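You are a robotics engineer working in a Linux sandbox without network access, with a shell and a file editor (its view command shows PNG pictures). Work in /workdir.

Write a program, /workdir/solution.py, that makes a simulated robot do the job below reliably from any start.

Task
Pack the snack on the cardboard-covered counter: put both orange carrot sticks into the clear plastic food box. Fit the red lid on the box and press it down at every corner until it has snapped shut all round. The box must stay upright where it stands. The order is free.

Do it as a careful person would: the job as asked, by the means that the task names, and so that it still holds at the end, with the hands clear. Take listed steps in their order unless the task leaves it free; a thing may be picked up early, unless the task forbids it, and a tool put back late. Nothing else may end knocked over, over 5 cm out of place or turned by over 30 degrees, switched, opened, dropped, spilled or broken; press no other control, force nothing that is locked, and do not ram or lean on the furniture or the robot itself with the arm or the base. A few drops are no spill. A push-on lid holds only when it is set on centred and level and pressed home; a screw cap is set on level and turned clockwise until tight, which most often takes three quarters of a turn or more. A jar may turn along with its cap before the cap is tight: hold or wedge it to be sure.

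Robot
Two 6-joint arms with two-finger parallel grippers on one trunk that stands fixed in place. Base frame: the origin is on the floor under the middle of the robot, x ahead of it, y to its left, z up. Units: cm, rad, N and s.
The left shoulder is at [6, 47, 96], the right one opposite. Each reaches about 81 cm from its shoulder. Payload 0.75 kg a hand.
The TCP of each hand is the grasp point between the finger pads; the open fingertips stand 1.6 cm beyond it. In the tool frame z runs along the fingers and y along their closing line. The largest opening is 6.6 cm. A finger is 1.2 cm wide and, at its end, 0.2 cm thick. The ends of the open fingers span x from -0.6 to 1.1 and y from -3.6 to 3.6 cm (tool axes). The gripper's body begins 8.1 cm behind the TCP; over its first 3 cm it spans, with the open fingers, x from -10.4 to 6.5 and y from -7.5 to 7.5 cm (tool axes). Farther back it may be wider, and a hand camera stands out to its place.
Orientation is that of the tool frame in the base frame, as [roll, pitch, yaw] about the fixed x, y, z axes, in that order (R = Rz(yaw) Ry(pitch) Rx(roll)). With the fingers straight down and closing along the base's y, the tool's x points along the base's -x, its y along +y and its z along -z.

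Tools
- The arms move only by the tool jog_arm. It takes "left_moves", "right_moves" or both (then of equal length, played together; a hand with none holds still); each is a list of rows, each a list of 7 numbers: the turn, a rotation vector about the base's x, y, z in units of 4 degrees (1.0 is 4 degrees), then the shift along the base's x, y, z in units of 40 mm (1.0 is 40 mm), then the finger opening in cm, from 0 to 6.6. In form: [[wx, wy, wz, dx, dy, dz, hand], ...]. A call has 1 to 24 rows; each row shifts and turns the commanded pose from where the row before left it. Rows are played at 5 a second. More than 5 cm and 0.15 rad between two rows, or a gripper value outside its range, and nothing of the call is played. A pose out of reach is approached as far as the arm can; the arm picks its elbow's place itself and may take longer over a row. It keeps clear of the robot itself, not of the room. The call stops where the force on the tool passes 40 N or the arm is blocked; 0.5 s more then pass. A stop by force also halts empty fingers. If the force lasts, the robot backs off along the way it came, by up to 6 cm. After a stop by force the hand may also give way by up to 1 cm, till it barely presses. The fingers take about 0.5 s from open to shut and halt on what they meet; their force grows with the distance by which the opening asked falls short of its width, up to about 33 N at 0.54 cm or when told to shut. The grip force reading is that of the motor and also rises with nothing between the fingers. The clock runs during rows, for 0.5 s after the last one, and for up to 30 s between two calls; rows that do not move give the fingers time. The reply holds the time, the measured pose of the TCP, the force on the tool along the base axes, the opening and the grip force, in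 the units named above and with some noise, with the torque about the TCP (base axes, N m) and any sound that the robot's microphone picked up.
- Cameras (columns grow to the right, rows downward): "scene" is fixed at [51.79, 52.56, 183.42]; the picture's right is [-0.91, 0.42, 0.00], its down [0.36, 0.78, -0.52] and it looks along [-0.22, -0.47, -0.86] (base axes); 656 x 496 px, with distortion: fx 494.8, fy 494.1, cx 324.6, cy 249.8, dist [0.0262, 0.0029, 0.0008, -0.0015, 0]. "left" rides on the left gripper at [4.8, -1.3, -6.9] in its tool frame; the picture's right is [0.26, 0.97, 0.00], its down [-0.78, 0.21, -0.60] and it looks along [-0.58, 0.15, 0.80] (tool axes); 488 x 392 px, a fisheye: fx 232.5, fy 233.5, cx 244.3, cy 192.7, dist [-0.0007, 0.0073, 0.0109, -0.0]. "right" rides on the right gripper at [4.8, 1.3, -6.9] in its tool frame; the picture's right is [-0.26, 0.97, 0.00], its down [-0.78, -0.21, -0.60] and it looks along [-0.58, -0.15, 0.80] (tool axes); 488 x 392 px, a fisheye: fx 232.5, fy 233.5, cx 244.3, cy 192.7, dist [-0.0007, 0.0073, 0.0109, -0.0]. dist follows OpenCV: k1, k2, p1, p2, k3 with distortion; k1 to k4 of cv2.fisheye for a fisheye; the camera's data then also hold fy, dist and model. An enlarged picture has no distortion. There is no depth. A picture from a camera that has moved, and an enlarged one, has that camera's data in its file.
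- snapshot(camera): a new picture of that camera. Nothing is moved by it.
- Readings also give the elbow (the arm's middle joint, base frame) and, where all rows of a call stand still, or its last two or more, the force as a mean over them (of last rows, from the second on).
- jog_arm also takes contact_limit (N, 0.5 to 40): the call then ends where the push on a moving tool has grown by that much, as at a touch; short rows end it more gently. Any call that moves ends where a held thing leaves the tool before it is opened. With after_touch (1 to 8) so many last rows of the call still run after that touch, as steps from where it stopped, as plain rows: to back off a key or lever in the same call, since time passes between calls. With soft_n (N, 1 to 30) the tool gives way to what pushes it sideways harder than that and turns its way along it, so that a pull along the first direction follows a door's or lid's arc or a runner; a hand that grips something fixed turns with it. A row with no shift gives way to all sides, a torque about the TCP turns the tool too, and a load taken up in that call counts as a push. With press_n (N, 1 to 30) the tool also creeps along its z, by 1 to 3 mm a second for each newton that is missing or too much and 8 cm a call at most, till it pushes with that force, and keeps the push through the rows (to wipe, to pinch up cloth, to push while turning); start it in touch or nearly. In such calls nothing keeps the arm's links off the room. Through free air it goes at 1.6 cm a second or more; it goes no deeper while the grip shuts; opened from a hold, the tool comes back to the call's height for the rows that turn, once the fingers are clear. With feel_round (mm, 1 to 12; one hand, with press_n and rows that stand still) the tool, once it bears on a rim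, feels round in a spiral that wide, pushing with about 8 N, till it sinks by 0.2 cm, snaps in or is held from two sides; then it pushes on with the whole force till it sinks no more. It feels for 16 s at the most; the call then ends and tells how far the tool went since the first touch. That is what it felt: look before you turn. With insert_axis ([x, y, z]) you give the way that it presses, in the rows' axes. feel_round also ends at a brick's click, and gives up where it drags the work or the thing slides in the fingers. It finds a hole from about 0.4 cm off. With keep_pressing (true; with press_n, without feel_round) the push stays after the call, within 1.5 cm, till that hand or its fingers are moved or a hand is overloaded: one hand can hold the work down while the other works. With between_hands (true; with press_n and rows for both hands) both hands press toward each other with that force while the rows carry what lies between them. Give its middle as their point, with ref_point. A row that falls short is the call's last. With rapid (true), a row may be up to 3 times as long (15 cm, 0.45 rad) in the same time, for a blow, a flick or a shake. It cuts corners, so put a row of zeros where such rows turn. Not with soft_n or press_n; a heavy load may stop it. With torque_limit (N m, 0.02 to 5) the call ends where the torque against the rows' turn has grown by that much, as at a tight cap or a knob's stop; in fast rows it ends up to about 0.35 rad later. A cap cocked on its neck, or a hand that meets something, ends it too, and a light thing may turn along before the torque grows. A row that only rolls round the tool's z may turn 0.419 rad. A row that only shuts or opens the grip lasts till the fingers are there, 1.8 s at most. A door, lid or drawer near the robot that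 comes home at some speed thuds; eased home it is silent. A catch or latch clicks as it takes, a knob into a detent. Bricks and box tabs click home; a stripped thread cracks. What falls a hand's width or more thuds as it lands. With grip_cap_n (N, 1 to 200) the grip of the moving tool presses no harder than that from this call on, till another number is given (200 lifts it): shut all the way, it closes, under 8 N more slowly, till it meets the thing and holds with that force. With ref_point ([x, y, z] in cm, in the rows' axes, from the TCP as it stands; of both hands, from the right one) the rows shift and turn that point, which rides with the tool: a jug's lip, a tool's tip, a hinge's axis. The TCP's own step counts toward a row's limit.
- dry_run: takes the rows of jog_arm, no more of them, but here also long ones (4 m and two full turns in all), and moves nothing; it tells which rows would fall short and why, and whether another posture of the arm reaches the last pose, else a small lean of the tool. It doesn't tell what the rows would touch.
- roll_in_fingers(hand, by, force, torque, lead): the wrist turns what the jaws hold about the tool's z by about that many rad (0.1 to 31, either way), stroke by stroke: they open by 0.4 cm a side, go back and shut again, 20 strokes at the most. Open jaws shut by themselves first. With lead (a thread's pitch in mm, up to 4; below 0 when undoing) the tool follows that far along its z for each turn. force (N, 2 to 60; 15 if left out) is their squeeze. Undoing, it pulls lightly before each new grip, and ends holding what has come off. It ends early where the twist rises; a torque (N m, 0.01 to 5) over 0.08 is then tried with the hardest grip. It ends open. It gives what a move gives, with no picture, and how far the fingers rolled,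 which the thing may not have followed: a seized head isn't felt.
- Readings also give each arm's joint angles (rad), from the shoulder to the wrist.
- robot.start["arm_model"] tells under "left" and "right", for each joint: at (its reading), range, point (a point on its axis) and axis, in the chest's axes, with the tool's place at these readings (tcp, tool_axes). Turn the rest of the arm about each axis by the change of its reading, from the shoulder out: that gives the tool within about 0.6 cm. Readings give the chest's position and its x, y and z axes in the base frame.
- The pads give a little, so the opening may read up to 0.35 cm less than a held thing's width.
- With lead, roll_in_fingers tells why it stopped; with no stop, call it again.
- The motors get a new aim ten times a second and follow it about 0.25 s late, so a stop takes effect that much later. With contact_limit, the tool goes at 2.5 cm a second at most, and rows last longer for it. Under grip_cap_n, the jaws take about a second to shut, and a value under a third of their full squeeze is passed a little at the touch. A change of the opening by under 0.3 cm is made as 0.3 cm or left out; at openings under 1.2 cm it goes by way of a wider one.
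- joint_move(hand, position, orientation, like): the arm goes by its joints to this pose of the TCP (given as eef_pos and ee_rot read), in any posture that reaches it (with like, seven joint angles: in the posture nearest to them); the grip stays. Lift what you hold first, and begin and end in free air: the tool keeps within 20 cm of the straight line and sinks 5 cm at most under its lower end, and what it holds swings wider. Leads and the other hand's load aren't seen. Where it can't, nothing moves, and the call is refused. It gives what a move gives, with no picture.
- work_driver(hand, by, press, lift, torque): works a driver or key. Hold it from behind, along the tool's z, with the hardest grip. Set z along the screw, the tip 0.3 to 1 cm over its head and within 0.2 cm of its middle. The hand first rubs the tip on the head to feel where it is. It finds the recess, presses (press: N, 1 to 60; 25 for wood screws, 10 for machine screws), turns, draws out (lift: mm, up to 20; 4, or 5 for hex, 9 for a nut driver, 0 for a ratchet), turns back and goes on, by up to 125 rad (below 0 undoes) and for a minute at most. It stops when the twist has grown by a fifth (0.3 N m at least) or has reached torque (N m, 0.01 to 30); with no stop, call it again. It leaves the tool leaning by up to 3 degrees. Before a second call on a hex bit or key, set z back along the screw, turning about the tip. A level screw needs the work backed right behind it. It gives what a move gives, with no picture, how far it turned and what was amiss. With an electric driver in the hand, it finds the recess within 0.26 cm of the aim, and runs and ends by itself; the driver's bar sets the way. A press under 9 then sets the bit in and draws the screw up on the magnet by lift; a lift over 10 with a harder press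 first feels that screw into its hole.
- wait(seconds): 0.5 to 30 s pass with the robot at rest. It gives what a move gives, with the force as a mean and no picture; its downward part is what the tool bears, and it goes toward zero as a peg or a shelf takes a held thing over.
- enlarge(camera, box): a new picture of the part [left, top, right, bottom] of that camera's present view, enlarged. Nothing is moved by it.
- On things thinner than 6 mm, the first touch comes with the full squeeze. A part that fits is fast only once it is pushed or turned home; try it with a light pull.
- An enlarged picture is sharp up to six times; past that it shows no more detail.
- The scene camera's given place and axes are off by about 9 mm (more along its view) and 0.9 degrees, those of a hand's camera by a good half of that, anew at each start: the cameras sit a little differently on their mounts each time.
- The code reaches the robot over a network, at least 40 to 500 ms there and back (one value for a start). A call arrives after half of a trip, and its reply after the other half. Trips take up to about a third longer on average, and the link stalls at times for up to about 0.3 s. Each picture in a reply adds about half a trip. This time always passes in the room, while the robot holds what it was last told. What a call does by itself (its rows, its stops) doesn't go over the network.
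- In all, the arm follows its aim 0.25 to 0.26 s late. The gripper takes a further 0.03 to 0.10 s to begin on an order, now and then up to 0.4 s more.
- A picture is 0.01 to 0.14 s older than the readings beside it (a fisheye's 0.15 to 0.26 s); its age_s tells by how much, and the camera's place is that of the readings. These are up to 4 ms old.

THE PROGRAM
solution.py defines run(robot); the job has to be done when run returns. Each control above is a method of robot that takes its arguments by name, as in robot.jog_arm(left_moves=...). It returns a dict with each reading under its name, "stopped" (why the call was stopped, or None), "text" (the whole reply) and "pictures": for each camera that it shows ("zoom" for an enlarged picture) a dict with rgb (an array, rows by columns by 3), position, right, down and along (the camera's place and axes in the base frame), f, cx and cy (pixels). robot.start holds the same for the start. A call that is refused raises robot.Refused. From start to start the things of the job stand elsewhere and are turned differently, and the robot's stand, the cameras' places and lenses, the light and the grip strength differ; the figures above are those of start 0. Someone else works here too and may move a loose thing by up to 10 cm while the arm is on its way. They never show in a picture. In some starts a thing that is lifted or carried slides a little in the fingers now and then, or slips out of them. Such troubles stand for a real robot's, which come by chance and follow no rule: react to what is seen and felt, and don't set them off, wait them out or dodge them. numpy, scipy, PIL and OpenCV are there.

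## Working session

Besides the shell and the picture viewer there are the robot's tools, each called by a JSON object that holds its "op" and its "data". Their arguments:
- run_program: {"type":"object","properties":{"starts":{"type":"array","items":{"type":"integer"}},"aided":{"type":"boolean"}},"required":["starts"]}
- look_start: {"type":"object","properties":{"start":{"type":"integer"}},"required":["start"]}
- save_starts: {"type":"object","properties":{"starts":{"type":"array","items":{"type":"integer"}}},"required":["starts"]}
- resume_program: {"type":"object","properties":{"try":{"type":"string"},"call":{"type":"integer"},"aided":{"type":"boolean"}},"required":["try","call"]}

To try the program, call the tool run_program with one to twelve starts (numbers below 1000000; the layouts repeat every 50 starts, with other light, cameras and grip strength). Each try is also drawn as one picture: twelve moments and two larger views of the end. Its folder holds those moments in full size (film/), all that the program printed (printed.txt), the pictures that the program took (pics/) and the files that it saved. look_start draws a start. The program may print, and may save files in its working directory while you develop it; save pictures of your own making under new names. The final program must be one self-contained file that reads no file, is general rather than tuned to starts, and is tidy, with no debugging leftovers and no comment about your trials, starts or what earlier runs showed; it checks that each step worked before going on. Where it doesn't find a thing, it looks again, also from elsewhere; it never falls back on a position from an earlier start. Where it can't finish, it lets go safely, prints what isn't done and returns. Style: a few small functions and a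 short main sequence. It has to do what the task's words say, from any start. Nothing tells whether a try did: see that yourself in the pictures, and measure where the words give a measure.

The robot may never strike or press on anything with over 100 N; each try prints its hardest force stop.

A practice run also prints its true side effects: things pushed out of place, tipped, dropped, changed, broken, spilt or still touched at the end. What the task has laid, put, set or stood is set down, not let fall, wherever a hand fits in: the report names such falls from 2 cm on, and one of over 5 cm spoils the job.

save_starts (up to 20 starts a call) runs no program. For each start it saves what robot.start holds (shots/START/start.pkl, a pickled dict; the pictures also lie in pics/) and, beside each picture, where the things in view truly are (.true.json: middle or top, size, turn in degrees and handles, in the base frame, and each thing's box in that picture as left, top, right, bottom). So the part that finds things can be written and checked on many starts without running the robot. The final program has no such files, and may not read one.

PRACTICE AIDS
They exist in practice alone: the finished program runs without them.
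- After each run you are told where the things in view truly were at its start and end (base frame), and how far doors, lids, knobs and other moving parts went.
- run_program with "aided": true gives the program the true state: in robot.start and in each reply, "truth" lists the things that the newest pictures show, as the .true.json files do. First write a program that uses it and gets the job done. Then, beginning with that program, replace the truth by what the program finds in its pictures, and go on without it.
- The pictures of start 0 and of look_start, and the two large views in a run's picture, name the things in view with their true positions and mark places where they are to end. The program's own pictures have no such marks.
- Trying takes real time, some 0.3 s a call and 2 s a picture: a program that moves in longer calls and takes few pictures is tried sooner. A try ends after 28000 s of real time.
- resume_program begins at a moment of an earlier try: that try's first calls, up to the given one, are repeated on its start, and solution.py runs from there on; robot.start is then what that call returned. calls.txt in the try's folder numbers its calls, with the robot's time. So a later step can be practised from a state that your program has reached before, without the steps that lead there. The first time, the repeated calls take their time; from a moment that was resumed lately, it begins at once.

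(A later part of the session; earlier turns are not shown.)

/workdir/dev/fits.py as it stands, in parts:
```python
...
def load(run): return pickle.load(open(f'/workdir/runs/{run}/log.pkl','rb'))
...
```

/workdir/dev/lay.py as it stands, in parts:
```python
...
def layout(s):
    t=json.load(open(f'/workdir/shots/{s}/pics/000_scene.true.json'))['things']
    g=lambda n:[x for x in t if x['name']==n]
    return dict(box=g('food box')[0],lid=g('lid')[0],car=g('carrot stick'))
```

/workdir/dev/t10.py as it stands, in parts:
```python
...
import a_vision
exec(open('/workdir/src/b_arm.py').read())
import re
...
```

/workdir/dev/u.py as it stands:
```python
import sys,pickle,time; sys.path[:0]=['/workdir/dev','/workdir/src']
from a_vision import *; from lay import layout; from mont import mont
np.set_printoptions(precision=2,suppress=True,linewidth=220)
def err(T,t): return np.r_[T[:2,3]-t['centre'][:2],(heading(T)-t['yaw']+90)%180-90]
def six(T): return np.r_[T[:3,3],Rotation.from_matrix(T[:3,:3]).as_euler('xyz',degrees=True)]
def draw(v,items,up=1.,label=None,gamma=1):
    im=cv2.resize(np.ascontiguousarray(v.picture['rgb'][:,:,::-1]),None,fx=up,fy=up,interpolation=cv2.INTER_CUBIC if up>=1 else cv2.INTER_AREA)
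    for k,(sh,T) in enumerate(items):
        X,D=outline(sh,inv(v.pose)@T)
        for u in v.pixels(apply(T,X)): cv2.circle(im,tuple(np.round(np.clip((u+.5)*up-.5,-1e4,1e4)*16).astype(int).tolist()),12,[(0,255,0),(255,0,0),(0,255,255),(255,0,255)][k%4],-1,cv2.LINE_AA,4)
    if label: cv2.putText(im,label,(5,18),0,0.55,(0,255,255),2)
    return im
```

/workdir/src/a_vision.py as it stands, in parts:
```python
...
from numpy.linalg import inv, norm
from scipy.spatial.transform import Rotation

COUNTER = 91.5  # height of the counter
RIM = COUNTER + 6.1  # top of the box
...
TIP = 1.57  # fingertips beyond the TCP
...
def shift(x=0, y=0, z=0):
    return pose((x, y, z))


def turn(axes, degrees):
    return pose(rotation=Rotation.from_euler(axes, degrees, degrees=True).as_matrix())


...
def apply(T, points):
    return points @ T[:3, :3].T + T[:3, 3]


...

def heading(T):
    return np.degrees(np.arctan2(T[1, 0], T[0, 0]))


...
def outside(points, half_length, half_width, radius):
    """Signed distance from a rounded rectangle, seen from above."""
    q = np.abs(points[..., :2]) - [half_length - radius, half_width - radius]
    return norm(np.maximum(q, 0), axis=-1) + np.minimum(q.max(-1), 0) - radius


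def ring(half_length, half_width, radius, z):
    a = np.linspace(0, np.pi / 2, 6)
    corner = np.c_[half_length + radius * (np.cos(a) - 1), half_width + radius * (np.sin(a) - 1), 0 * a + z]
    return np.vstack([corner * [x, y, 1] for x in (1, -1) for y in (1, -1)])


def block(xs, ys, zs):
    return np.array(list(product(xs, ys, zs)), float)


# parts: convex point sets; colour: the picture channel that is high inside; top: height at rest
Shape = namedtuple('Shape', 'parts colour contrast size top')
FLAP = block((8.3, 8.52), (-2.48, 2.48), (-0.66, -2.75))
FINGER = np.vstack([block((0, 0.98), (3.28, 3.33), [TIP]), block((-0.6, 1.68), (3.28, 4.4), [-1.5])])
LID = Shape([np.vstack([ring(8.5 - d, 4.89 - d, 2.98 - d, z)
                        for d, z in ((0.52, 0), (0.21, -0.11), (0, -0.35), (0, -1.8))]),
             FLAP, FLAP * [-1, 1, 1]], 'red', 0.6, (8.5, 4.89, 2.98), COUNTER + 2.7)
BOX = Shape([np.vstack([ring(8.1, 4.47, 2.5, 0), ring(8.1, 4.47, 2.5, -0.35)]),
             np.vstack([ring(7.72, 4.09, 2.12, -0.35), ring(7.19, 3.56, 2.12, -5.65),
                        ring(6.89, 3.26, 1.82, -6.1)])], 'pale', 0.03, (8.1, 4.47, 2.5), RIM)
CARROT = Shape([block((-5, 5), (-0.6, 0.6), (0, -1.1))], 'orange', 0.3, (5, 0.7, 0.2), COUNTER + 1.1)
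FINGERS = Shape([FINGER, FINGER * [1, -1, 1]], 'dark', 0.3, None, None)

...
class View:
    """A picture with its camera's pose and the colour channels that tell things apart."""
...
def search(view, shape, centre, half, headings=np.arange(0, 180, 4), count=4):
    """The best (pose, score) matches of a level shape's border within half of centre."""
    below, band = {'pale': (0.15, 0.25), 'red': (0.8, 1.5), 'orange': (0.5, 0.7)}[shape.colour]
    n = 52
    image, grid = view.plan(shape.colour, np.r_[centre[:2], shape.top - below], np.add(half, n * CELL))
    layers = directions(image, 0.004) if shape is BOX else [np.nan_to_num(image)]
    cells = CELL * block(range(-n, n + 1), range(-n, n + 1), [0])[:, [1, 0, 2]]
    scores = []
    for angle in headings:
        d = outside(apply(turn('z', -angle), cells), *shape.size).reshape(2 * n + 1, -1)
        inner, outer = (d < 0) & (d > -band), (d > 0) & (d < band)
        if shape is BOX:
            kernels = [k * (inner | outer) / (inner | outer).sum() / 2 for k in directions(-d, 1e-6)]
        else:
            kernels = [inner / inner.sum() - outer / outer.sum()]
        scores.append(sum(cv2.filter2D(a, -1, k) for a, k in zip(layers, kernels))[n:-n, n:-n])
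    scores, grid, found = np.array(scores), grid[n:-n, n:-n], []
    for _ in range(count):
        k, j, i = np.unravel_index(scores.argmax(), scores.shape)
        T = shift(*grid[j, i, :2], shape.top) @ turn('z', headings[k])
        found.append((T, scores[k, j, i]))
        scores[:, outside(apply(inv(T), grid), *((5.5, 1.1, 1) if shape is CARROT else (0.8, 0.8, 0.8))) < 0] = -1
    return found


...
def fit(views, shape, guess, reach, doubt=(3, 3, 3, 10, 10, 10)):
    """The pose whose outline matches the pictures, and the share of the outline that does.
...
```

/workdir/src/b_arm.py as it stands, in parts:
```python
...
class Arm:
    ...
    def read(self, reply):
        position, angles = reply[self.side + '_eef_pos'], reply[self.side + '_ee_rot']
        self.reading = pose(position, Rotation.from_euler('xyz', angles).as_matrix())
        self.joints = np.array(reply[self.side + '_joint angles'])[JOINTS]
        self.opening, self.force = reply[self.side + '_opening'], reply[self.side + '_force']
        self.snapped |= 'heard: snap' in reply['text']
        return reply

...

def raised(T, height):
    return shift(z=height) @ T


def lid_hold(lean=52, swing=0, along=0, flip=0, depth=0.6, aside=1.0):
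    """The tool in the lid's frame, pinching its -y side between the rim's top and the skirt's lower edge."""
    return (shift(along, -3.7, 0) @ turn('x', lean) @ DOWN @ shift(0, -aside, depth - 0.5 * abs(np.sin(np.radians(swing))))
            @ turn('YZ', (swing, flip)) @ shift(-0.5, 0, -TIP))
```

View /workdir/v/a.png

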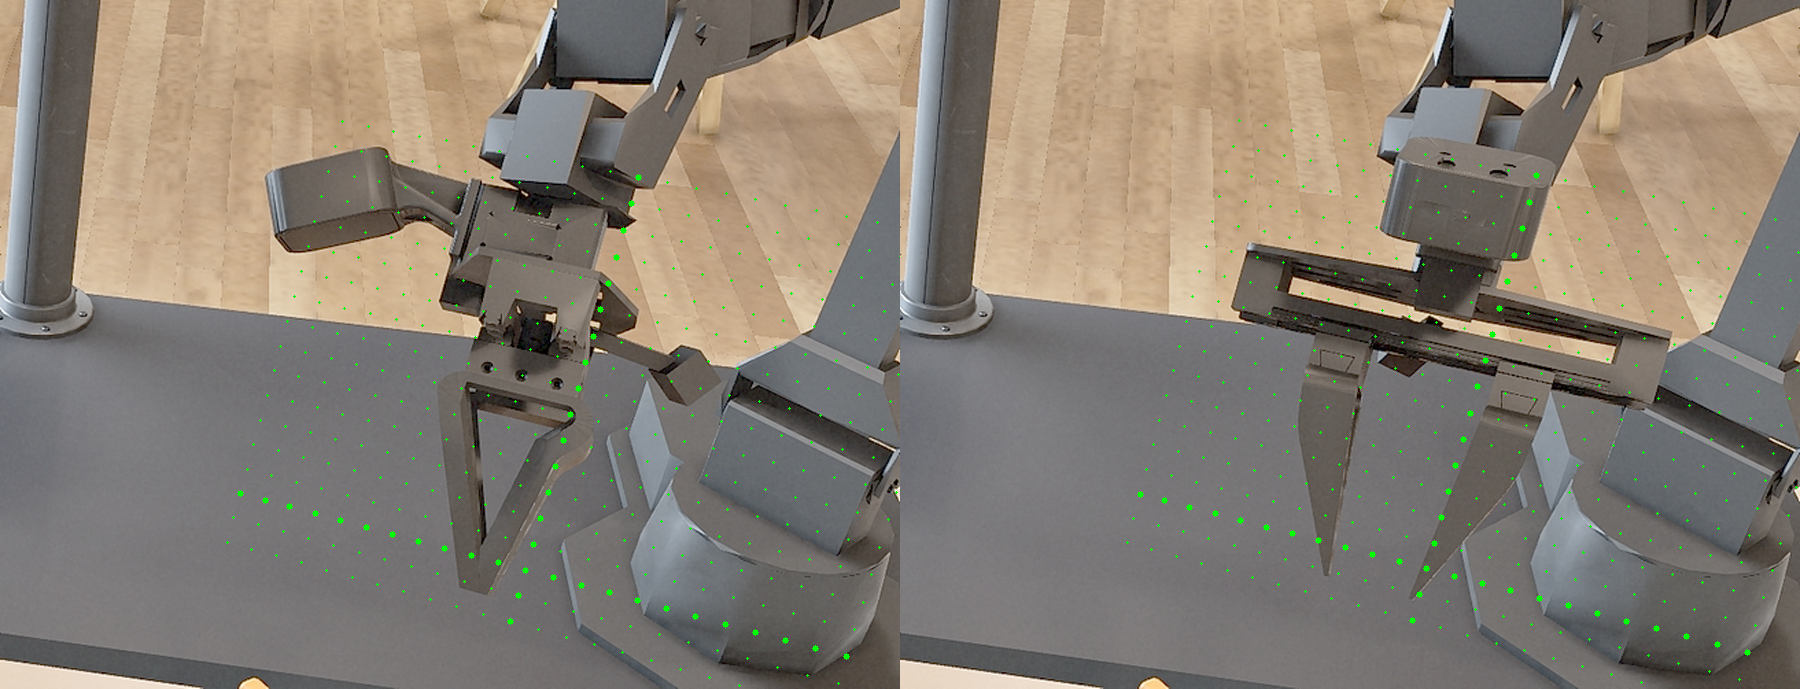

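```bash
cd /workdir && cat > dev/t15.py <<'E'
from t10 import *
def hand(w):
    s=np.arange(0,9.6,.5); t=np.minimum(s,6.5); y=w/2+.1+.32*t
    P=[np.c_[x,k*y,TIP-s] for x in (-.38*t,1+.26*t) for k in (1,-1)]
    return np.vstack(P+[block(np.arange(-3.5,4,1),np.arange(-7.5,8,1),[-8.1]),block((4,5,6.3),np.arange(-2.3,2.4,.9),(-6.3,-7.2,-8.2)),block((-10.4,-8.5,-6.5),(-2.5,0,2.5),[-8.1])])
def clear(P):  # points in box frame
    z=P[...,2]; d=np.abs(outside(P,7.9,4.28,2.3)-.1*np.minimum(z,0)*-1)-.2
    return np.minimum(np.hypot(np.maximum(d,0),np.maximum(z,0)),z+6.0+10*(np.arange(P.shape[-2])<40)*0+.6).min(-1)
rng=np.random.default_rng(0); N=60000
for s in range(40):
    b=layout(s)['box']; B=shift(*b['centre'][:2],RIM)@turn('z',b['yaw']); res=[]
    for sh in (np.array([6,47,96.]),np.array([6,-47,96.])):
        u,v,h,psi,roll,pitch,g=[rng.uniform(a,c,N) for a,c in ((-1.6,1.6),(-2.4,2.4),(0.3,4.5),(-22,22),(-40,40),(-45,45),(-3,3))]
        psi=psi+180*rng.integers(0,2,N)
        Rc=Rotation.from_euler('ZX',np.c_[psi,roll],degrees=True).as_matrix(); R=Rc@Rotation.from_euler('y',pitch[:,None]+180,degrees=True).as_matrix()
        c=np.c_[u,v,h-5.9+.55]; tip=c+Rc[:,:,0]*g[:,None]+R[:,:,2]*.45; tcp=tip-R@[.5,0,TIP]
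        wrist=apply(B,tcp-20*R[:,:,2]); ok=norm(wrist-sh,axis=1)<58.3
        out=apply(B,tcp)-sh; out[:,2]=0; out/=norm(out,axis=1,keepdims=True); ok&=((R[:,:,0]@B[:3,:3].T)*out).sum(1)<.8
        ends=np.stack([c+Rc[:,:,0]*k for k in (-5,5)],1); ok&=(outside(ends,7.1,3.5,2)<-.9).all(1)
        i=np.nonzero(ok)[0]; P=np.einsum('nij,pj->npi',R[i],hand(1.9))+tcp[i,None]; cl=clear(P)
        r=[]
        for m in (.3,.7):
            k=i[cl>m]; k=k[h[k].argmin()] if len(k) else None
            r.append('   -- '.ljust(28) if k is None else 'h%.1f r%3.0f p%3.0f g%4.1f v%4.1f '%(h[k],roll[k],pitch[k],g[k],v[k]))
        res.append('d%.0f '%norm((B[:3,3]-sh)[:2])+'|'.join(r))
    rad=np.degrees(np.arctan2(b['centre'][1]-47,b['centre'][0]-6))
    if norm(np.subtract(b['centre'][:2],(6,47)))>58: print('%2d'%s,'rel%3d'%abs((b['yaw']-rad+90)%180-90),' || '.join(res),[int(norm(np.subtract(c['centre'][:2],(6,-47)))) for c in layout(s)['car']])
E
python3 dev/t15.py
```

```text
 1 rel 66 d62 h0.4 r 24 p  6 g 0.9 v 1.9 |h0.9 r 21 p 18 g-0.0 v 2.0  || d55 h0.3 r  9 p 14 g-2.0 v 0.7 |h0.3 r -2 p  7 g-3.0 v 0.5  [82, 72]
 2 rel 47 d69 h2.5 r-25 p 38 g-1.5 v-1.6 |h4.0 r-31 p 40 g-1.1 v-0.9  || d56 h0.3 r-23 p-12 g 1.0 v-2.1 |h0.4 r -7 p -0 g-2.6 v-0.4  [81, 75]
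 3 rel  4 d63 h0.3 r  6 p-18 g-2.0 v 1.4 |h0.8 r -2 p-20 g-1.5 v-0.0  || d61 h0.3 r 15 p 25 g-0.1 v 1.4 |h0.4 r 17 p  2 g 2.8 v 1.8  [76, 71]
 4 rel 24 d58 h0.3 r 19 p-22 g 1.9 v-2.3 |h0.4 r-10 p-13 g-3.0 v 0.7  || d59 h0.4 r-17 p 21 g 0.6 v-0.9 |h0.5 r 18 p  8 g-0.5 v-1.9  [92, 73]
 5 rel 61 d63 h0.3 r-25 p  3 g 1.1 v-2.4 |h1.4 r 21 p -7 g-1.7 v-1.7  || d60 h0.3 r-10 p-18 g-2.2 v 0.4 |h0.4 r-10 p-15 g 0.5 v-1.2  [67, 71]
10 rel 32 d62 h0.3 r 18 p -6 g-1.4 v 1.5 |h0.4 r  0 p 27 g-1.1 v-0.6  || d55 h0.3 r  1 p -8 g-1.9 v-0.2 |h0.3 r  6 p  3 g-0.1 v 0.4  [76, 71]
11 rel 36 d59 h0.3 r 12 p-11 g-1.6 v-0.6 |h0.4 r-11 p  7 g-1.7 v-1.3  || d57 h0.3 r 13 p  7 g-0.9 v-1.1 |h0.4 r  4 p-14 g-1.6 v-0.1  [87, 80]
13 rel 33 d70 h3.6 r 27 p 40 g-2.1 v-1.5 |h3.6 r 27 p 40 g-2.1 v-1.5  || d56 h0.3 r  2 p -2 g-0.6 v 0.5 |h0.3 r  6 p 18 g 0.4 v-0.9  [73, 81]
15 rel 43 d58 h0.3 r  4 p 18 g-0.6 v 0.9 |h0.3 r  4 p 18 g-0.6 v 0.9  || d60 h0.3 r 14 p  7 g-0.8 v-0.9 |h0.5 r-10 p-25 g 3.0 v-0.9  [69, 75]
16 rel 75 d61 h0.5 r 19 p 14 g-0.9 v 2.3 |h0.6 r 21 p  6 g 0.0 v 2.1  || d48 h0.3 r-12 p  6 g-0.2 v-1.3 |h0.3 r-12 p  6 g-0.2 v-1.3  [62, 82]
20 rel 75 d58 h0.3 r -4 p 21 g-2.6 v 0.8 |h0.5 r 13 p -5 g 0.2 v 1.2  || d65 h0.5 r 17 p 24 g-0.9 v 0.8 |h1.5 r -2 p-40 g 2.7 v-0.4  [83, 77]
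22 rel 82 d62 h0.6 r 23 p-13 g 2.4 v-1.8 |h1.4 r 22 p-18 g-2.4 v-2.0  || d59 h0.3 r -6 p-12 g-2.0 v 0.3 |h0.5 r -1 p-16 g 2.0 v-0.2  [92, 73]
26 rel 55 d64 h0.7 r 18 p 19 g-0.4 v 1.4 |h1.4 r 14 p 29 g-1.5 v 1.5  || d58 h0.3 r -8 p 23 g-0.1 v 0.2 |h0.4 r  3 p-19 g 0.7 v-0.1  [68, 81]
27 rel 44 d66 h1.0 r-22 p 23 g 1.2 v 1.1 |h1.5 r-14 p 32 g-2.3 v 1.6  || d60 h0.3 r -3 p 22 g-0.3 v-0.5 |h0.4 r-12 p -9 g-1.8 v 0.8  [72, 82]
29 rel 82 d60 h0.3 r 14 p 26 g 0.0 v-1.0 |h0.6 r 20 p -6 g-0.3 v-1.8  || d54 h0.3 r  6 p -9 g-2.6 v 0.8 |h0.3 r 16 p -1 g-2.7 v 1.6  [79, 67]
30 rel  6 d60 h0.3 r 11 p -6 g-2.8 v-1.1 |h0.3 r -1 p-19 g-2.6 v-0.2  || d60 h0.3 r-18 p -7 g 1.5 v-1.9 |h0.3 r-18 p -7 g 1.5 v-1.9  [78, 89]
32 rel 82 d61 h0.3 r-22 p 16 g-2.0 v 2.3 |h0.7 r-18 p 14 g-0.4 v 1.5  || d58 h0.3 r  1 p-36 g 2.8 v-0.5 |h0.4 r -7 p-10 g-0.2 v 0.5  [78, 88]
33 rel 35 d65 h0.4 r-13 p 27 g-1.7 v 1.3 |h0.5 r -1 p 32 g-2.0 v-0.0  || d61 h0.3 r 10 p 27 g-1.4 v 1.3 |h0.4 r 20 p  1 g 2.4 v 1.9  [76, 77]
34 rel 43 d59 h0.3 r-14 p  9 g-1.0 v-2.0 |h0.3 r  2 p-14 g-1.7 v-0.2  || d58 h0.3 r  1 p-14 g 0.6 v 0.2 |h0.4 r-14 p  2 g-2.4 v-1.8  [72, 76]
36 rel  6 d61 h0.4 r-12 p-27 g 2.4 v-1.3 |h0.5 r -1 p-14 g-1.9 v-0.9  || d56 h0.3 r  5 p  1 g-2.2 v 0.8 |h0.3 r  5 p  1 g-2.2 v 0.8  [81, 66]
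37 rel 88 d59 h0.3 r 18 p -0 g-1.1 v 1.4 |h0.4 r-18 p  2 g 1.3 v 2.0  || d57 h0.3 r 15 p -8 g-2.7 v-0.3 |h0.4 r 12 p -8 g-0.2 v-1.5  [75, 86]
39 rel 31 d58 h0.3 r 16 p 17 g-2.9 v 1.5 |h0.3 r -6 p -6 g 0.2 v 0.7  || d64 h1.3 r 24 p-20 g 1.4 v-1.8 |h1.3 r-25 p 13 g 1.6 v-2.3  [78, 87]
```

```bash
cd /workdir && cp src/b_arm.py dev/b_arm_old.py && cp src/a_vision.py dev/a_vision_old.py && sed -i "s#exec(open('/workdir/src/b_arm.py').read())#exec(open('/workdir/dev/b_arm_old.py').read())#" dev/t10.py && python3 - <<'E'
s=open('src/a_vision.py').read()
s=s.replace("from scipy.spatial.transform import Rotation","from scipy.optimize import least_squares\nfrom scipy.spatial.transform import Rotation")
s=s.replace('''def heading(T):''','''def raised(T, height):
    return shift(z=height) @ T


def apart(A, B):
    """Distance between two poses, seen from above."""
    return norm(A[:2, 3] - B[:2, 3])


def heading(T):''')
s=s.replace('''Shape = namedtuple('Shape', 'parts colour contrast size top')''','''Shape = namedtuple('Shape', 'name parts colour contrast size top')''')
s=s.replace('''LID = Shape([np.vstack([ring(8.5 - d, 4.89 - d, 2.98 - d, z)
                        for d, z in ((0.52, 0), (0.21, -0.11), (0, -0.35), (0, -1.8))]),
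             FLAP, FLAP * [-1, 1, 1]], 'red', 0.6, (8.5, 4.89, 2.98), COUNTER + 2.7)
BOX = Shape([np.vstack([ring(8.1, 4.47, 2.5, 0), ring(8.1, 4.47, 2.5, -0.35)]),
             np.vstack([ring(7.72, 4.09, 2.12, -0.35), ring(7.19, 3.56, 2.12, -5.65),
                        ring(6.89, 3.26, 1.82, -6.1)])], 'pale', 0.03, (8.1, 4.47, 2.5), RIM)
CARROT = Shape([block((-5, 5), (-0.6, 0.6), (0, -1.1))], 'orange', 0.3, (5, 0.7, 0.2), COUNTER + 1.1)
FINGERS = Shape([FINGER, FINGER * [1, -1, 1]], 'dark', 0.3, None, None)''','''CAP = np.vstack([ring(8.5 - d, 4.89 - d, 2.98 - d, z) for d, z in ((0.52, 0), (0.21, -0.11), (0, -0.35), (0, -1.8))])
FLANGE = np.vstack([ring(8.1, 4.47, 2.5, 0), ring(8.1, 4.47, 2.5, -0.35)])
TUB = np.vstack([ring(7.72, 4.09, 2.12, -0.35), ring(7.19, 3.56, 2.12, -5.65), ring(6.89, 3.26, 1.82, -6.1)])
STICK = block((-5, 5), (-0.6, 0.6), (0, -1.1))
LID = Shape('lid', [CAP, FLAP, FLAP * [-1, 1, 1]], 'red', 0.6, (8.5, 4.89, 2.98), COUNTER + 2.7)
BOX = Shape('box', [FLANGE, TUB], 'pale', 0.03, (8.1, 4.47, 2.5), RIM)
CARROT = Shape('carrot stick', [STICK], 'orange', 0.3, (5, 0.7, 0.2), COUNTER + 1.1)
FINGERS = Shape('fingers', [FINGER, FINGER * [1, -1, 1]], 'dark', 0.3, None, None)''')
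s=s.replace('''    """The best (pose, score) matches of a level shape's border within half of centre."""''','''    """The best (pose, score) matches of a level shape's border, with its top within half of centre."""''')
s=s.replace("np.r_[centre[:2], shape.top - below]","np.subtract(centre, [0, 0, below])")
s=s.replace("T = shift(*grid[j, i, :2], shape.top) @ turn('z', headings[k])","T = shift(*grid[j, i, :2], centre[2]) @ turn('z', headings[k])")
open('src/a_vision.py','w').write(s)
E
cat > dev/t17.py <<'E'
from u import *
import json
for s in range(40):
    st=pickle.load(open(f'/workdir/shots/{s}/start.pkl','rb')); v=View(st['pictures']['scene']); l=layout(s); out='%2d'%s; t=time.time()
    for sh,true in ((BOX,[l['box']]),(LID,[l['lid']]),(CARROT,l['car'])):
        m=search(v,sh,(42,4,sh.top),(22,46),count=6 if sh is BOX else 4)
        r=[]
        for T,sc in m:
            ok=min(norm(err(T,t_)[:2]) for t_ in true)<5 and min(abs(err(T,t_)[2]) for t_ in true)<8
            q=fit([v],sh,T,.8,(2,2,2,1,1,5))[1] if sh is not CARROT else 0
            r.append((ok,sc,q,T))
        tr=[x for x in r if x[0]]; fa=[x for x in r if not x[0]]
        if sh is CARROT: out+=' | car '+' '.join(('%.2f' if x[0] else '(%.2f)')%x[1] for x in r)
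        else: out+=' | %s true %.2f/%.2f false %.2f/%.2f'%(sh.name,max([x[1] for x in tr]+[0]),max([x[2] for x in tr]+[0]),max([x[1] for x in fa]+[0]),max([x[2] for x in fa]+[0]))
    print(out,'%.0fs'%(time.time()-t),flush=True)
E
python3 dev/t17.py
```

```text
 0 | box true 0.93/0.90 false 0.52/0.89 | lid true 1.08/0.81 false 0.00/0.00 | car 0.73 0.64 (0.43) (0.40) 6s
 1 | box true 0.95/0.89 false 0.61/0.89 | lid true 1.03/0.90 false 0.00/0.00 | car 0.76 0.72 0.29 (0.29) 6s
 2 | box true 0.87/0.94 false 0.50/0.27 | lid true 0.94/0.87 false 0.00/0.00 | car 0.80 0.77 (0.34) (0.34) 6s
 3 | box true 0.67/0.84 false 0.48/0.84 | lid true 0.84/0.72 false 0.00/0.00 | car 0.61 0.53 (0.29) 0.27 5s
 4 | box true 0.53/0.87 false 0.46/0.31 | lid true 0.84/0.87 false 0.78/0.87 | car 0.63 0.50 (0.37) (0.32) 6s
 5 | box true 0.90/0.87 false 0.54/0.45 | lid true 0.84/0.81 false 0.00/0.00 | car 0.78 0.65 (0.33) (0.31) 6s
 6 | box true 0.81/0.74 false 0.61/0.33 | lid true 1.00/0.95 false 0.00/0.00 | car 0.77 0.74 (0.39) (0.31) 6s
 7 | box true 0.95/0.98 false 0.60/0.98 | lid true 1.21/0.89 false 0.00/0.00 | car 0.84 0.80 0.35 (0.32) 6s
 8 | box true 0.91/0.77 false 0.58/0.36 | lid true 0.97/0.82 false 0.00/0.00 | car 0.78 0.75 (0.30) (0.28) 6s
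 9 | box true 0.59/0.80 false 0.64/0.45 | lid true 0.87/0.70 false 0.81/0.70 | car 0.67 0.66 (0.35) 0.31 6s
10 | box true 0.85/0.86 false 0.54/0.41 | lid true 0.76/0.95 false 0.71/0.95 | car 0.72 0.70 (0.28) 0.27 6s
11 | box true 0.90/0.80 false 0.54/0.36 | lid true 0.92/0.80 false 0.00/0.00 | car 0.82 0.82 (0.32) (0.32) 4s
12 | box true 0.66/0.65 false 0.57/0.41 | lid true 0.76/0.85 false 0.00/0.00 | car 0.80 0.77 0.34 (0.33) 4s
13 | box true 0.79/0.74 false 0.46/0.38 | lid true 0.82/0.72 false 0.00/0.00 | car 0.81 0.76 (0.33) (0.32) 4s
14 | box true 0.58/0.62 false 0.44/0.31 | lid true 0.73/0.95 false 0.64/0.95 | car 0.77 0.74 0.33 (0.31) 4s
15 | box true 0.92/0.83 false 0.58/0.83 | lid true 0.93/0.76 false 0.00/0.00 | car 0.78 0.77 0.32 (0.32) 4s
16 | box true 0.51/0.57 false 0.41/0.34 | lid true 0.82/0.89 false 0.75/0.91 | car 0.65 0.57 (0.30) (0.24) 5s
17 | box true 0.86/0.82 false 0.54/0.81 | lid true 0.86/0.84 false 0.00/0.00 | car 0.73 0.67 (0.30) (0.30) 6s
18 | box true 0.54/0.61 false 0.61/0.43 | lid true 0.92/0.84 false 0.00/0.00 | car 0.66 0.62 (0.38) (0.31) 6s
19 | box true 0.96/0.96 false 0.54/0.38 | lid true 1.04/0.83 false 0.00/0.00 | car 0.79 0.70 (0.31) (0.30) 5s
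20 | box true 0.85/0.91 false 0.53/0.38 | lid true 0.91/0.68 false 0.00/0.00 | car 0.71 0.58 (0.32) (0.31) 5s
21 | box true 0.61/0.76 false 0.47/0.32 | lid true 0.00/0.00 false 0.69/0.35 | car 0.65 0.58 (0.31) 0.25 5s
22 | box true 0.86/0.84 false 0.49/0.34 | lid true 0.88/0.64 false 0.00/0.00 | car 0.82 0.73 (0.33) 0.31 5s
23 | box true 0.72/0.68 false 0.00/0.00 | lid true 0.73/0.95 false 0.65/0.95 | car 0.48 0.26 0.26 (0.23) 5s
24 | box true 0.64/0.52 false 0.47/0.24 | lid true 0.89/0.87 false 0.80/0.86 | car 0.65 0.62 (0.23) 0.22 6s
25 | box true 0.59/0.70 false 0.53/0.34 | lid true 0.80/0.89 false 0.00/0.00 | car 0.48 0.41 (0.38) 0.34 6s
26 | box true 0.84/0.94 false 0.58/0.30 | lid true 0.95/0.77 false 0.00/0.00 | car 0.62 0.60 (0.34) (0.24) 6s
27 | box true 0.94/0.97 false 0.53/0.41 | lid true 0.83/0.94 false 0.00/0.00 | car 0.77 0.66 (0.29) (0.27) 6s
28 | box true 0.85/0.81 false 0.58/0.81 | lid true 0.87/0.67 false 0.00/0.00 | car 0.68 0.68 (0.37) (0.25) 6s
29 | box true 0.91/0.84 false 0.49/0.82 | lid true 1.03/0.99 false 0.00/0.00 | car 0.75 0.66 0.29 0.29 6s
30 | box true 0.73/0.70 false 0.52/0.70 | lid true 1.07/0.93 false 0.00/0.00 | car 0.75 0.60 (0.31) 0.29 5s
31 | box true 0.77/0.77 false 0.00/0.00 | lid true 1.04/0.74 false 0.00/0.00 | car 0.71 0.54 (0.27) 0.27 6s
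32 | box true 0.93/0.85 false 0.60/0.42 | lid true 1.04/0.96 false 0.00/0.00 | car 0.78 0.66 (0.30) (0.27) 5s
33 | box true 0.81/0.76 false 0.53/0.50 | lid true 0.89/0.86 false 0.00/0.00 | car 0.65 0.59 (0.43) (0.29) 6s
34 | box true 0.94/0.93 false 0.54/0.59 | lid true 1.24/0.75 false 0.00/0.00 | car 0.74 0.73 (0.30) (0.29) 5s
35 | box true 0.92/0.89 false 0.59/0.90 | lid true 0.98/0.64 false 0.00/0.00 | car 0.79 0.79 (0.31) (0.29) 6s
36 | box true 0.91/0.92 false 0.56/0.33 | lid true 0.90/0.72 false 0.75/0.72 | car 0.68 0.66 (0.31) (0.29) 6s
37 | box true 0.74/0.70 false 0.49/0.71 | lid true 0.76/0.84 false 0.68/0.83 | car 0.79 0.65 (0.28) (0.28) 6s
38 | box true 0.67/0.63 false 0.59/0.34 | lid true 0.69/0.83 false 0.00/0.00 | car 0.71 0.66 0.30 (0.28) 6s
39 | box true 0.74/0.77 false 0.65/0.44 | lid true 0.93/0.87 false 0.00/0.00 | car 0.65 0.44 0.44 (0.36) 6s
```

```bash
cd /workdir; ls; ls src dev runs | head -100; cat src/a_vision.py
```

```text
dev
pics
runs
shots
solution.py
src
start0
v
dev:
B.pkl
a_vision_old.py
b_arm_old.py
calib.py
e1.py
e2.py
e3.py
e4.py
e5.py
e6.py
e7.py
e8.py
e9.py
fake.py
fits.py
grips.pkl
lay.py
lib0.py
lib1.py
mont.py
reach.py
res.py
show.py
t1.py
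t10.py
t11.py
t12.py
t13.py
t14.py
t15.py
t16.py
t17.py
t2.py
t3.py
t4.py
t5.py
t6.py
t7.py
t8.py
t9.py
u.py
vis0.py

runs:
003_start10
004_start10
005_start10
006_start10
007_start10
008_start10
009_start10
009_start22
009_start4
010_start10
011_start10
011_start20
011_start22
011_start4
012_start0
012_start1
012_start10
012_start11
012_start2
012_start3
012_start4
012_start5
012_start6
012_start7
012_start8
012_start9
013_start10
014_start0
014_start1
014_start11
014_start12
014_start2
014_start3
014_start4
014_start5
014_start6
014_start7
014_start8
014_start9

src:
a_vision.py
b_arm.py
z_spy.py
"""Pack two carrot sticks into the clear box, set the red lid on it and press it shut.

Poses are 4x4 matrices in the base frame (cm). A thing's frame lies in the middle of its
top, x along its length. Things are found by templates and measured by fitting outlines.
"""
from collections import namedtuple
from itertools import product

import cv2
import numpy as np
from numpy.linalg import inv, norm
from scipy.optimize import least_squares
from scipy.spatial.transform import Rotation

COUNTER = 91.5  # height of the counter
RIM = COUNTER + 6.1  # top of the box
SEATED = 0.8  # top of the lid above the rim when it sits on the box
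TIP = 1.57  # fingertips beyond the TCP
OPEN = 6.6
CELL = 0.2  # grid of the plan views


class Trouble(Exception):
    """A step that did not work."""


# ---------------------------------------------------------------- geometry

def pose(position=(0, 0, 0), rotation=np.eye(3)):
    T = np.eye(4)
    T[:3, :3], T[:3, 3] = rotation, position
    return T


def shift(x=0, y=0, z=0):
    return pose((x, y, z))


def turn(axes, degrees):
    return pose(rotation=Rotation.from_euler(axes, degrees, degrees=True).as_matrix())


def twist(v):
    return pose(v[:3], cv2.Rodrigues(np.array(v[3:], float))[0])


def apply(T, points):
    return points @ T[:3, :3].T + T[:3, 3]


def difference(A, B):
    """Shift and rotation vector that lead from pose A to pose B, in base axes."""
    return np.r_[B[:3, 3] - A[:3, 3], cv2.Rodrigues(B[:3, :3] @ A[:3, :3].T)[0].ravel()]


def moved(T, v):
    """Pose T shifted and turned about its own origin by v, given in base axes."""
    return pose(T[:3, 3] + v[:3], twist(v)[:3, :3] @ T[:3, :3])


def raised(T, height):
    return shift(z=height) @ T


def apart(A, B):
    """Distance between two poses, seen from above."""
    return norm(A[:2, 3] - B[:2, 3])


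def heading(T):
    return np.degrees(np.arctan2(T[1, 0], T[0, 0]))


def slope(T):
    return np.degrees(np.arccos(min(1, T[2, 2])))


def level(T, height):
    return shift(T[0, 3], T[1, 3], height) @ turn('z', heading(T))


def outside(points, half_length, half_width, radius):
    """Signed distance from a rounded rectangle, seen from above."""
    q = np.abs(points[..., :2]) - [half_length - radius, half_width - radius]
    return norm(np.maximum(q, 0), axis=-1) + np.minimum(q.max(-1), 0) - radius


def ring(half_length, half_width, radius, z):
    a = np.linspace(0, np.pi / 2, 6)
    corner = np.c_[half_length + radius * (np.cos(a) - 1), half_width + radius * (np.sin(a) - 1), 0 * a + z]
    return np.vstack([corner * [x, y, 1] for x in (1, -1) for y in (1, -1)])


def block(xs, ys, zs):
    return np.array(list(product(xs, ys, zs)), float)


# parts: convex point sets; colour: the picture channel that is high inside; top: height at rest
Shape = namedtuple('Shape', 'name parts colour contrast size top')
FLAP = block((8.3, 8.52), (-2.48, 2.48), (-0.66, -2.75))
FINGER = np.vstack([block((0, 0.98), (3.28, 3.33), [TIP]), block((-0.6, 1.68), (3.28, 4.4), [-1.5])])
CAP = np.vstack([ring(8.5 - d, 4.89 - d, 2.98 - d, z) for d, z in ((0.52, 0), (0.21, -0.11), (0, -0.35), (0, -1.8))])
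FLANGE = np.vstack([ring(8.1, 4.47, 2.5, 0), ring(8.1, 4.47, 2.5, -0.35)])
TUB = np.vstack([ring(7.72, 4.09, 2.12, -0.35), ring(7.19, 3.56, 2.12, -5.65), ring(6.89, 3.26, 1.82, -6.1)])
STICK = block((-5, 5), (-0.6, 0.6), (0, -1.1))
LID = Shape('lid', [CAP, FLAP, FLAP * [-1, 1, 1]], 'red', 0.6, (8.5, 4.89, 2.98), COUNTER + 2.7)
BOX = Shape('box', [FLANGE, TUB], 'pale', 0.03, (8.1, 4.47, 2.5), RIM)
CARROT = Shape('carrot stick', [STICK], 'orange', 0.3, (5, 0.7, 0.2), COUNTER + 1.1)
FINGERS = Shape('fingers', [FINGER, FINGER * [1, -1, 1]], 'dark', 0.3, None, None)


# ---------------------------------------------------------------- pictures

class View:
    """A picture with its camera's pose and the colour channels that tell things apart."""

    def __init__(self, picture):
        self.picture = picture
        axes = np.c_[picture['right'], picture['down'], picture['along']]
        self.pose = pose(picture['position'], Rotation.from_matrix(axes).as_matrix())
        self.rgb = cv2.GaussianBlur(picture['rgb'].astype(np.float32), (0, 0), 0.8)
        r, g, b = self.rgb.transpose(2, 0, 1) + 8
        self.colour = dict(pale=b / r, dark=1 - np.tanh((r / 110) ** 2),
                           red=np.tanh((np.minimum(r - 3 * g + 2 * b, 2 * (r - g)) - 8) / r / 0.3),
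                           orange=np.clip(np.minimum(0.56 * r - b, 2 * (g - b) - 0.15 * r) / r / 0.2, 0, 1))

    def pixels(self, points):
        x, y, z = apply(inv(self.pose), points).T
        p, k = self.picture, self.picture.get('dist', np.zeros(5))
        if p.get('model') == 'fisheye':
            t = np.arctan2(np.hypot(x, y), z)
            m = t * np.polyval([*k[3::-1], 1], t * t) / (np.hypot(x, y) + 1e-9)
        else:
            z = np.maximum(z, 1e-3)
            m = np.polyval([k[1], k[0], 1], (x * x + y * y) / (z * z)) / z
        return np.c_[p['cx'] + p['f'] * x * m, p['cy'] + p.get('fy', p['f']) * y * m]

    def scale(self, point):
        """Pixels per cm at that point."""
        return self.picture['f'] / norm(point - self.pose[:3, 3])

    def plan(self, colour, centre, half):
        """A channel laid onto the level plane through centre, and the places of its cells."""
        xs, ys = (c + np.arange(-h, h, CELL) for c, h in zip(centre, half))
        grid = np.stack(np.broadcast_arrays(xs[None], ys[:, None], centre[2]), -1)
        image = cv2.GaussianBlur(self.colour[colour], (0, 0), 0.4 * CELL * self.scale(centre))
        return sample(image, self.pixels(grid.reshape(-1, 3)).reshape(len(ys), -1, 2)), grid


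def sample(image, pixels):
    u, v = np.moveaxis(pixels, -1, 0).astype(np.float32)
    return cv2.remap(image, u, v, cv2.INTER_LINEAR, borderValue=(np.nan,) * 3)


def directions(image, floor):
    """Directions of an image's slopes, with and without sign; slopes under floor fade out."""
    dy, dx = np.nan_to_num(np.gradient(image))
    dx, dy = (dx, dy) / np.sqrt(dx * dx + dy * dy + floor * floor)
    return [dx, dy, dx * dx - dy * dy, 2 * dx * dy]


def search(view, shape, centre, half, headings=np.arange(0, 180, 4), count=4):
    """The best (pose, score) matches of a level shape's border, with its top within half of centre."""
    below, band = {'pale': (0.15, 0.25), 'red': (0.8, 1.5), 'orange': (0.5, 0.7)}[shape.colour]
    n = 52
    image, grid = view.plan(shape.colour, np.subtract(centre, [0, 0, below]), np.add(half, n * CELL))
    layers = directions(image, 0.004) if shape is BOX else [np.nan_to_num(image)]
    cells = CELL * block(range(-n, n + 1), range(-n, n + 1), [0])[:, [1, 0, 2]]
    scores = []
    for angle in headings:
        d = outside(apply(turn('z', -angle), cells), *shape.size).reshape(2 * n + 1, -1)
        inner, outer = (d < 0) & (d > -band), (d > 0) & (d < band)
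        if shape is BOX:
            kernels = [k * (inner | outer) / (inner | outer).sum() / 2 for k in directions(-d, 1e-6)]
        else:
            kernels = [inner / inner.sum() - outer / outer.sum()]
        scores.append(sum(cv2.filter2D(a, -1, k) for a, k in zip(layers, kernels))[n:-n, n:-n])
    scores, grid, found = np.array(scores), grid[n:-n, n:-n], []
    for _ in range(count):
        k, j, i = np.unravel_index(scores.argmax(), scores.shape)
        T = shift(*grid[j, i, :2], centre[2]) @ turn('z', headings[k])
        found.append((T, scores[k, j, i]))
        scores[:, outside(apply(inv(T), grid), *((5.5, 1.1, 1) if shape is CARROT else (0.8, 0.8, 0.8))) < 0] = -1
    return found


def outline(shape, T):
    """Points and directions on the silhouette, in the shape's frame; T is its pose in the camera."""
    def flat(points):
        p = apply(T, points)
        return np.float32(1000 * p[:, :2] / np.maximum(p[:, 2:], 0.5))

    hulls = [part[cv2.convexHull(flat(part), returnPoints=False)[:, 0]] for part in shape.parts]
    points, ways = [], []
    for i, hull in enumerate(hulls):
        sides = np.roll(hull, -1, 0) - hull
        ends = np.r_[0, np.cumsum(norm(sides, axis=1))]
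        along = np.arange(0, ends[-1], 0.25)
        k = np.searchsorted(ends, along, 'right') - 1
        d = sides[k] / np.diff(ends)[k, None]
        p = hull[k] + d * (along - ends[k])[:, None]
        covers = [flat(h) for h in hulls[:i] + ([] if shape is BOX else hulls[i + 1:])]
        seen = [all(cv2.pointPolygonTest(c, uv, False) < 0 for c in covers) for uv in flat(p).tolist()]
        points.append(p[seen])
        ways.append(d[seen])
    return np.vstack(points), np.vstack(ways)


def edges(view, shape, T, reach):
    """For each outline point: the picture's edge within reach (cm), its normal and its weight."""
    points, ways = outline(shape, inv(view.pose) @ T)
    at = view.pixels(apply(T, points))
    tangent = view.pixels(apply(T, points + 0.01 * ways)) - at
    tangent /= norm(tangent, axis=1, keepdims=True) + 1e-12
    normal = tangent[:, ::-1] * [1, -1]
    scale = view.scale(T[:3, 3])
    span = int(max(2, reach * scale))
    offsets = np.arange(-span - 3, span + 4)

    def across(image):
        return np.mean([sample(image, (at + a * tangent)[:, None] + offsets[:, None] * normal[:, None])
                        for a in (-1.5, 0, 1.5)], 0)

    colour = across(view.colour[shape.colour])
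    drop = np.nan_to_num(colour[:, 1:-5] - colour[:, 5:-1]) / shape.contrast
    if shape is BOX:
        steep = np.nan_to_num(colour[:, 1:-3] - colour[:, 3:-1])
    else:
        rgb = across(view.rgb)
        steep = np.nan_to_num(norm(rgb[:, 1:-3] - rgb[:, 3:-1], axis=2))
        drop = np.minimum(drop, 1.3) * np.clip(1 - 1.5 * np.nan_to_num(colour[:, 6:]), 0, 1)
    a, b, c = steep[:, :-2], steep[:, 1:-1], steep[:, 2:]
    weight = np.minimum(drop, 1) * ((drop > 0.25) & (b >= a) & (b > c) & (b > 0))
    merit = weight * np.abs(b) ** 0.15 * np.exp(-0.5 * (offsets[3:-3] / span) ** 2)
    best = np.arange(len(at)), merit.argmax(1)
    offset = (offsets[3:-3] + 0.5 * (a - c) / np.minimum(a - 2 * b + c, -1e-9))[best] * (weight[best] > 0)
    return points, at + normal * offset[:, None], normal / scale, weight[best]


def fit(views, shape, guess, reach, doubt=(3, 3, 3, 10, 10, 10)):
    """The pose whose outline matches the pictures, and the share of the outline that does.

    reach: how far off the guess's outline may be (cm); doubt: its spread (cm, degrees).
    """
    def misfit(T):
        return np.concatenate([((view.pixels(apply(T, points)) - at) * normal).sum(1)
                               for view, (points, at, normal, _) in zip(views, found)])

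    T, stiffness = guess, 1 / np.r_[doubt[:3], np.radians(doubt[3:])] ** 2
    for span in np.geomspace(reach, 0.12, 9)[np.r_[0, 0, 0:9]]:
        found = [edges(view, shape, T, span) for view in views]
        weight = np.concatenate([f[3] for f in found])
        for tolerance in np.maximum(0.05, span * 0.7 ** np.arange(1, 5)):
            r = misfit(T)
            J = np.array([misfit(T @ twist(d)) - r for d in 1e-4 * np.eye(6)]) / 1e-4
            W = J * weight / (1 + (r / tolerance) ** 2) / 0.1 ** 2
            pull = W @ r + stiffness * difference(np.eye(4), inv(guess) @ T)
            T = T @ twist(-np.linalg.solve(W @ J.T + np.diag(stiffness), pull))
    return T, np.mean((np.abs(misfit(T)) < 0.1) & (weight > 0))
```

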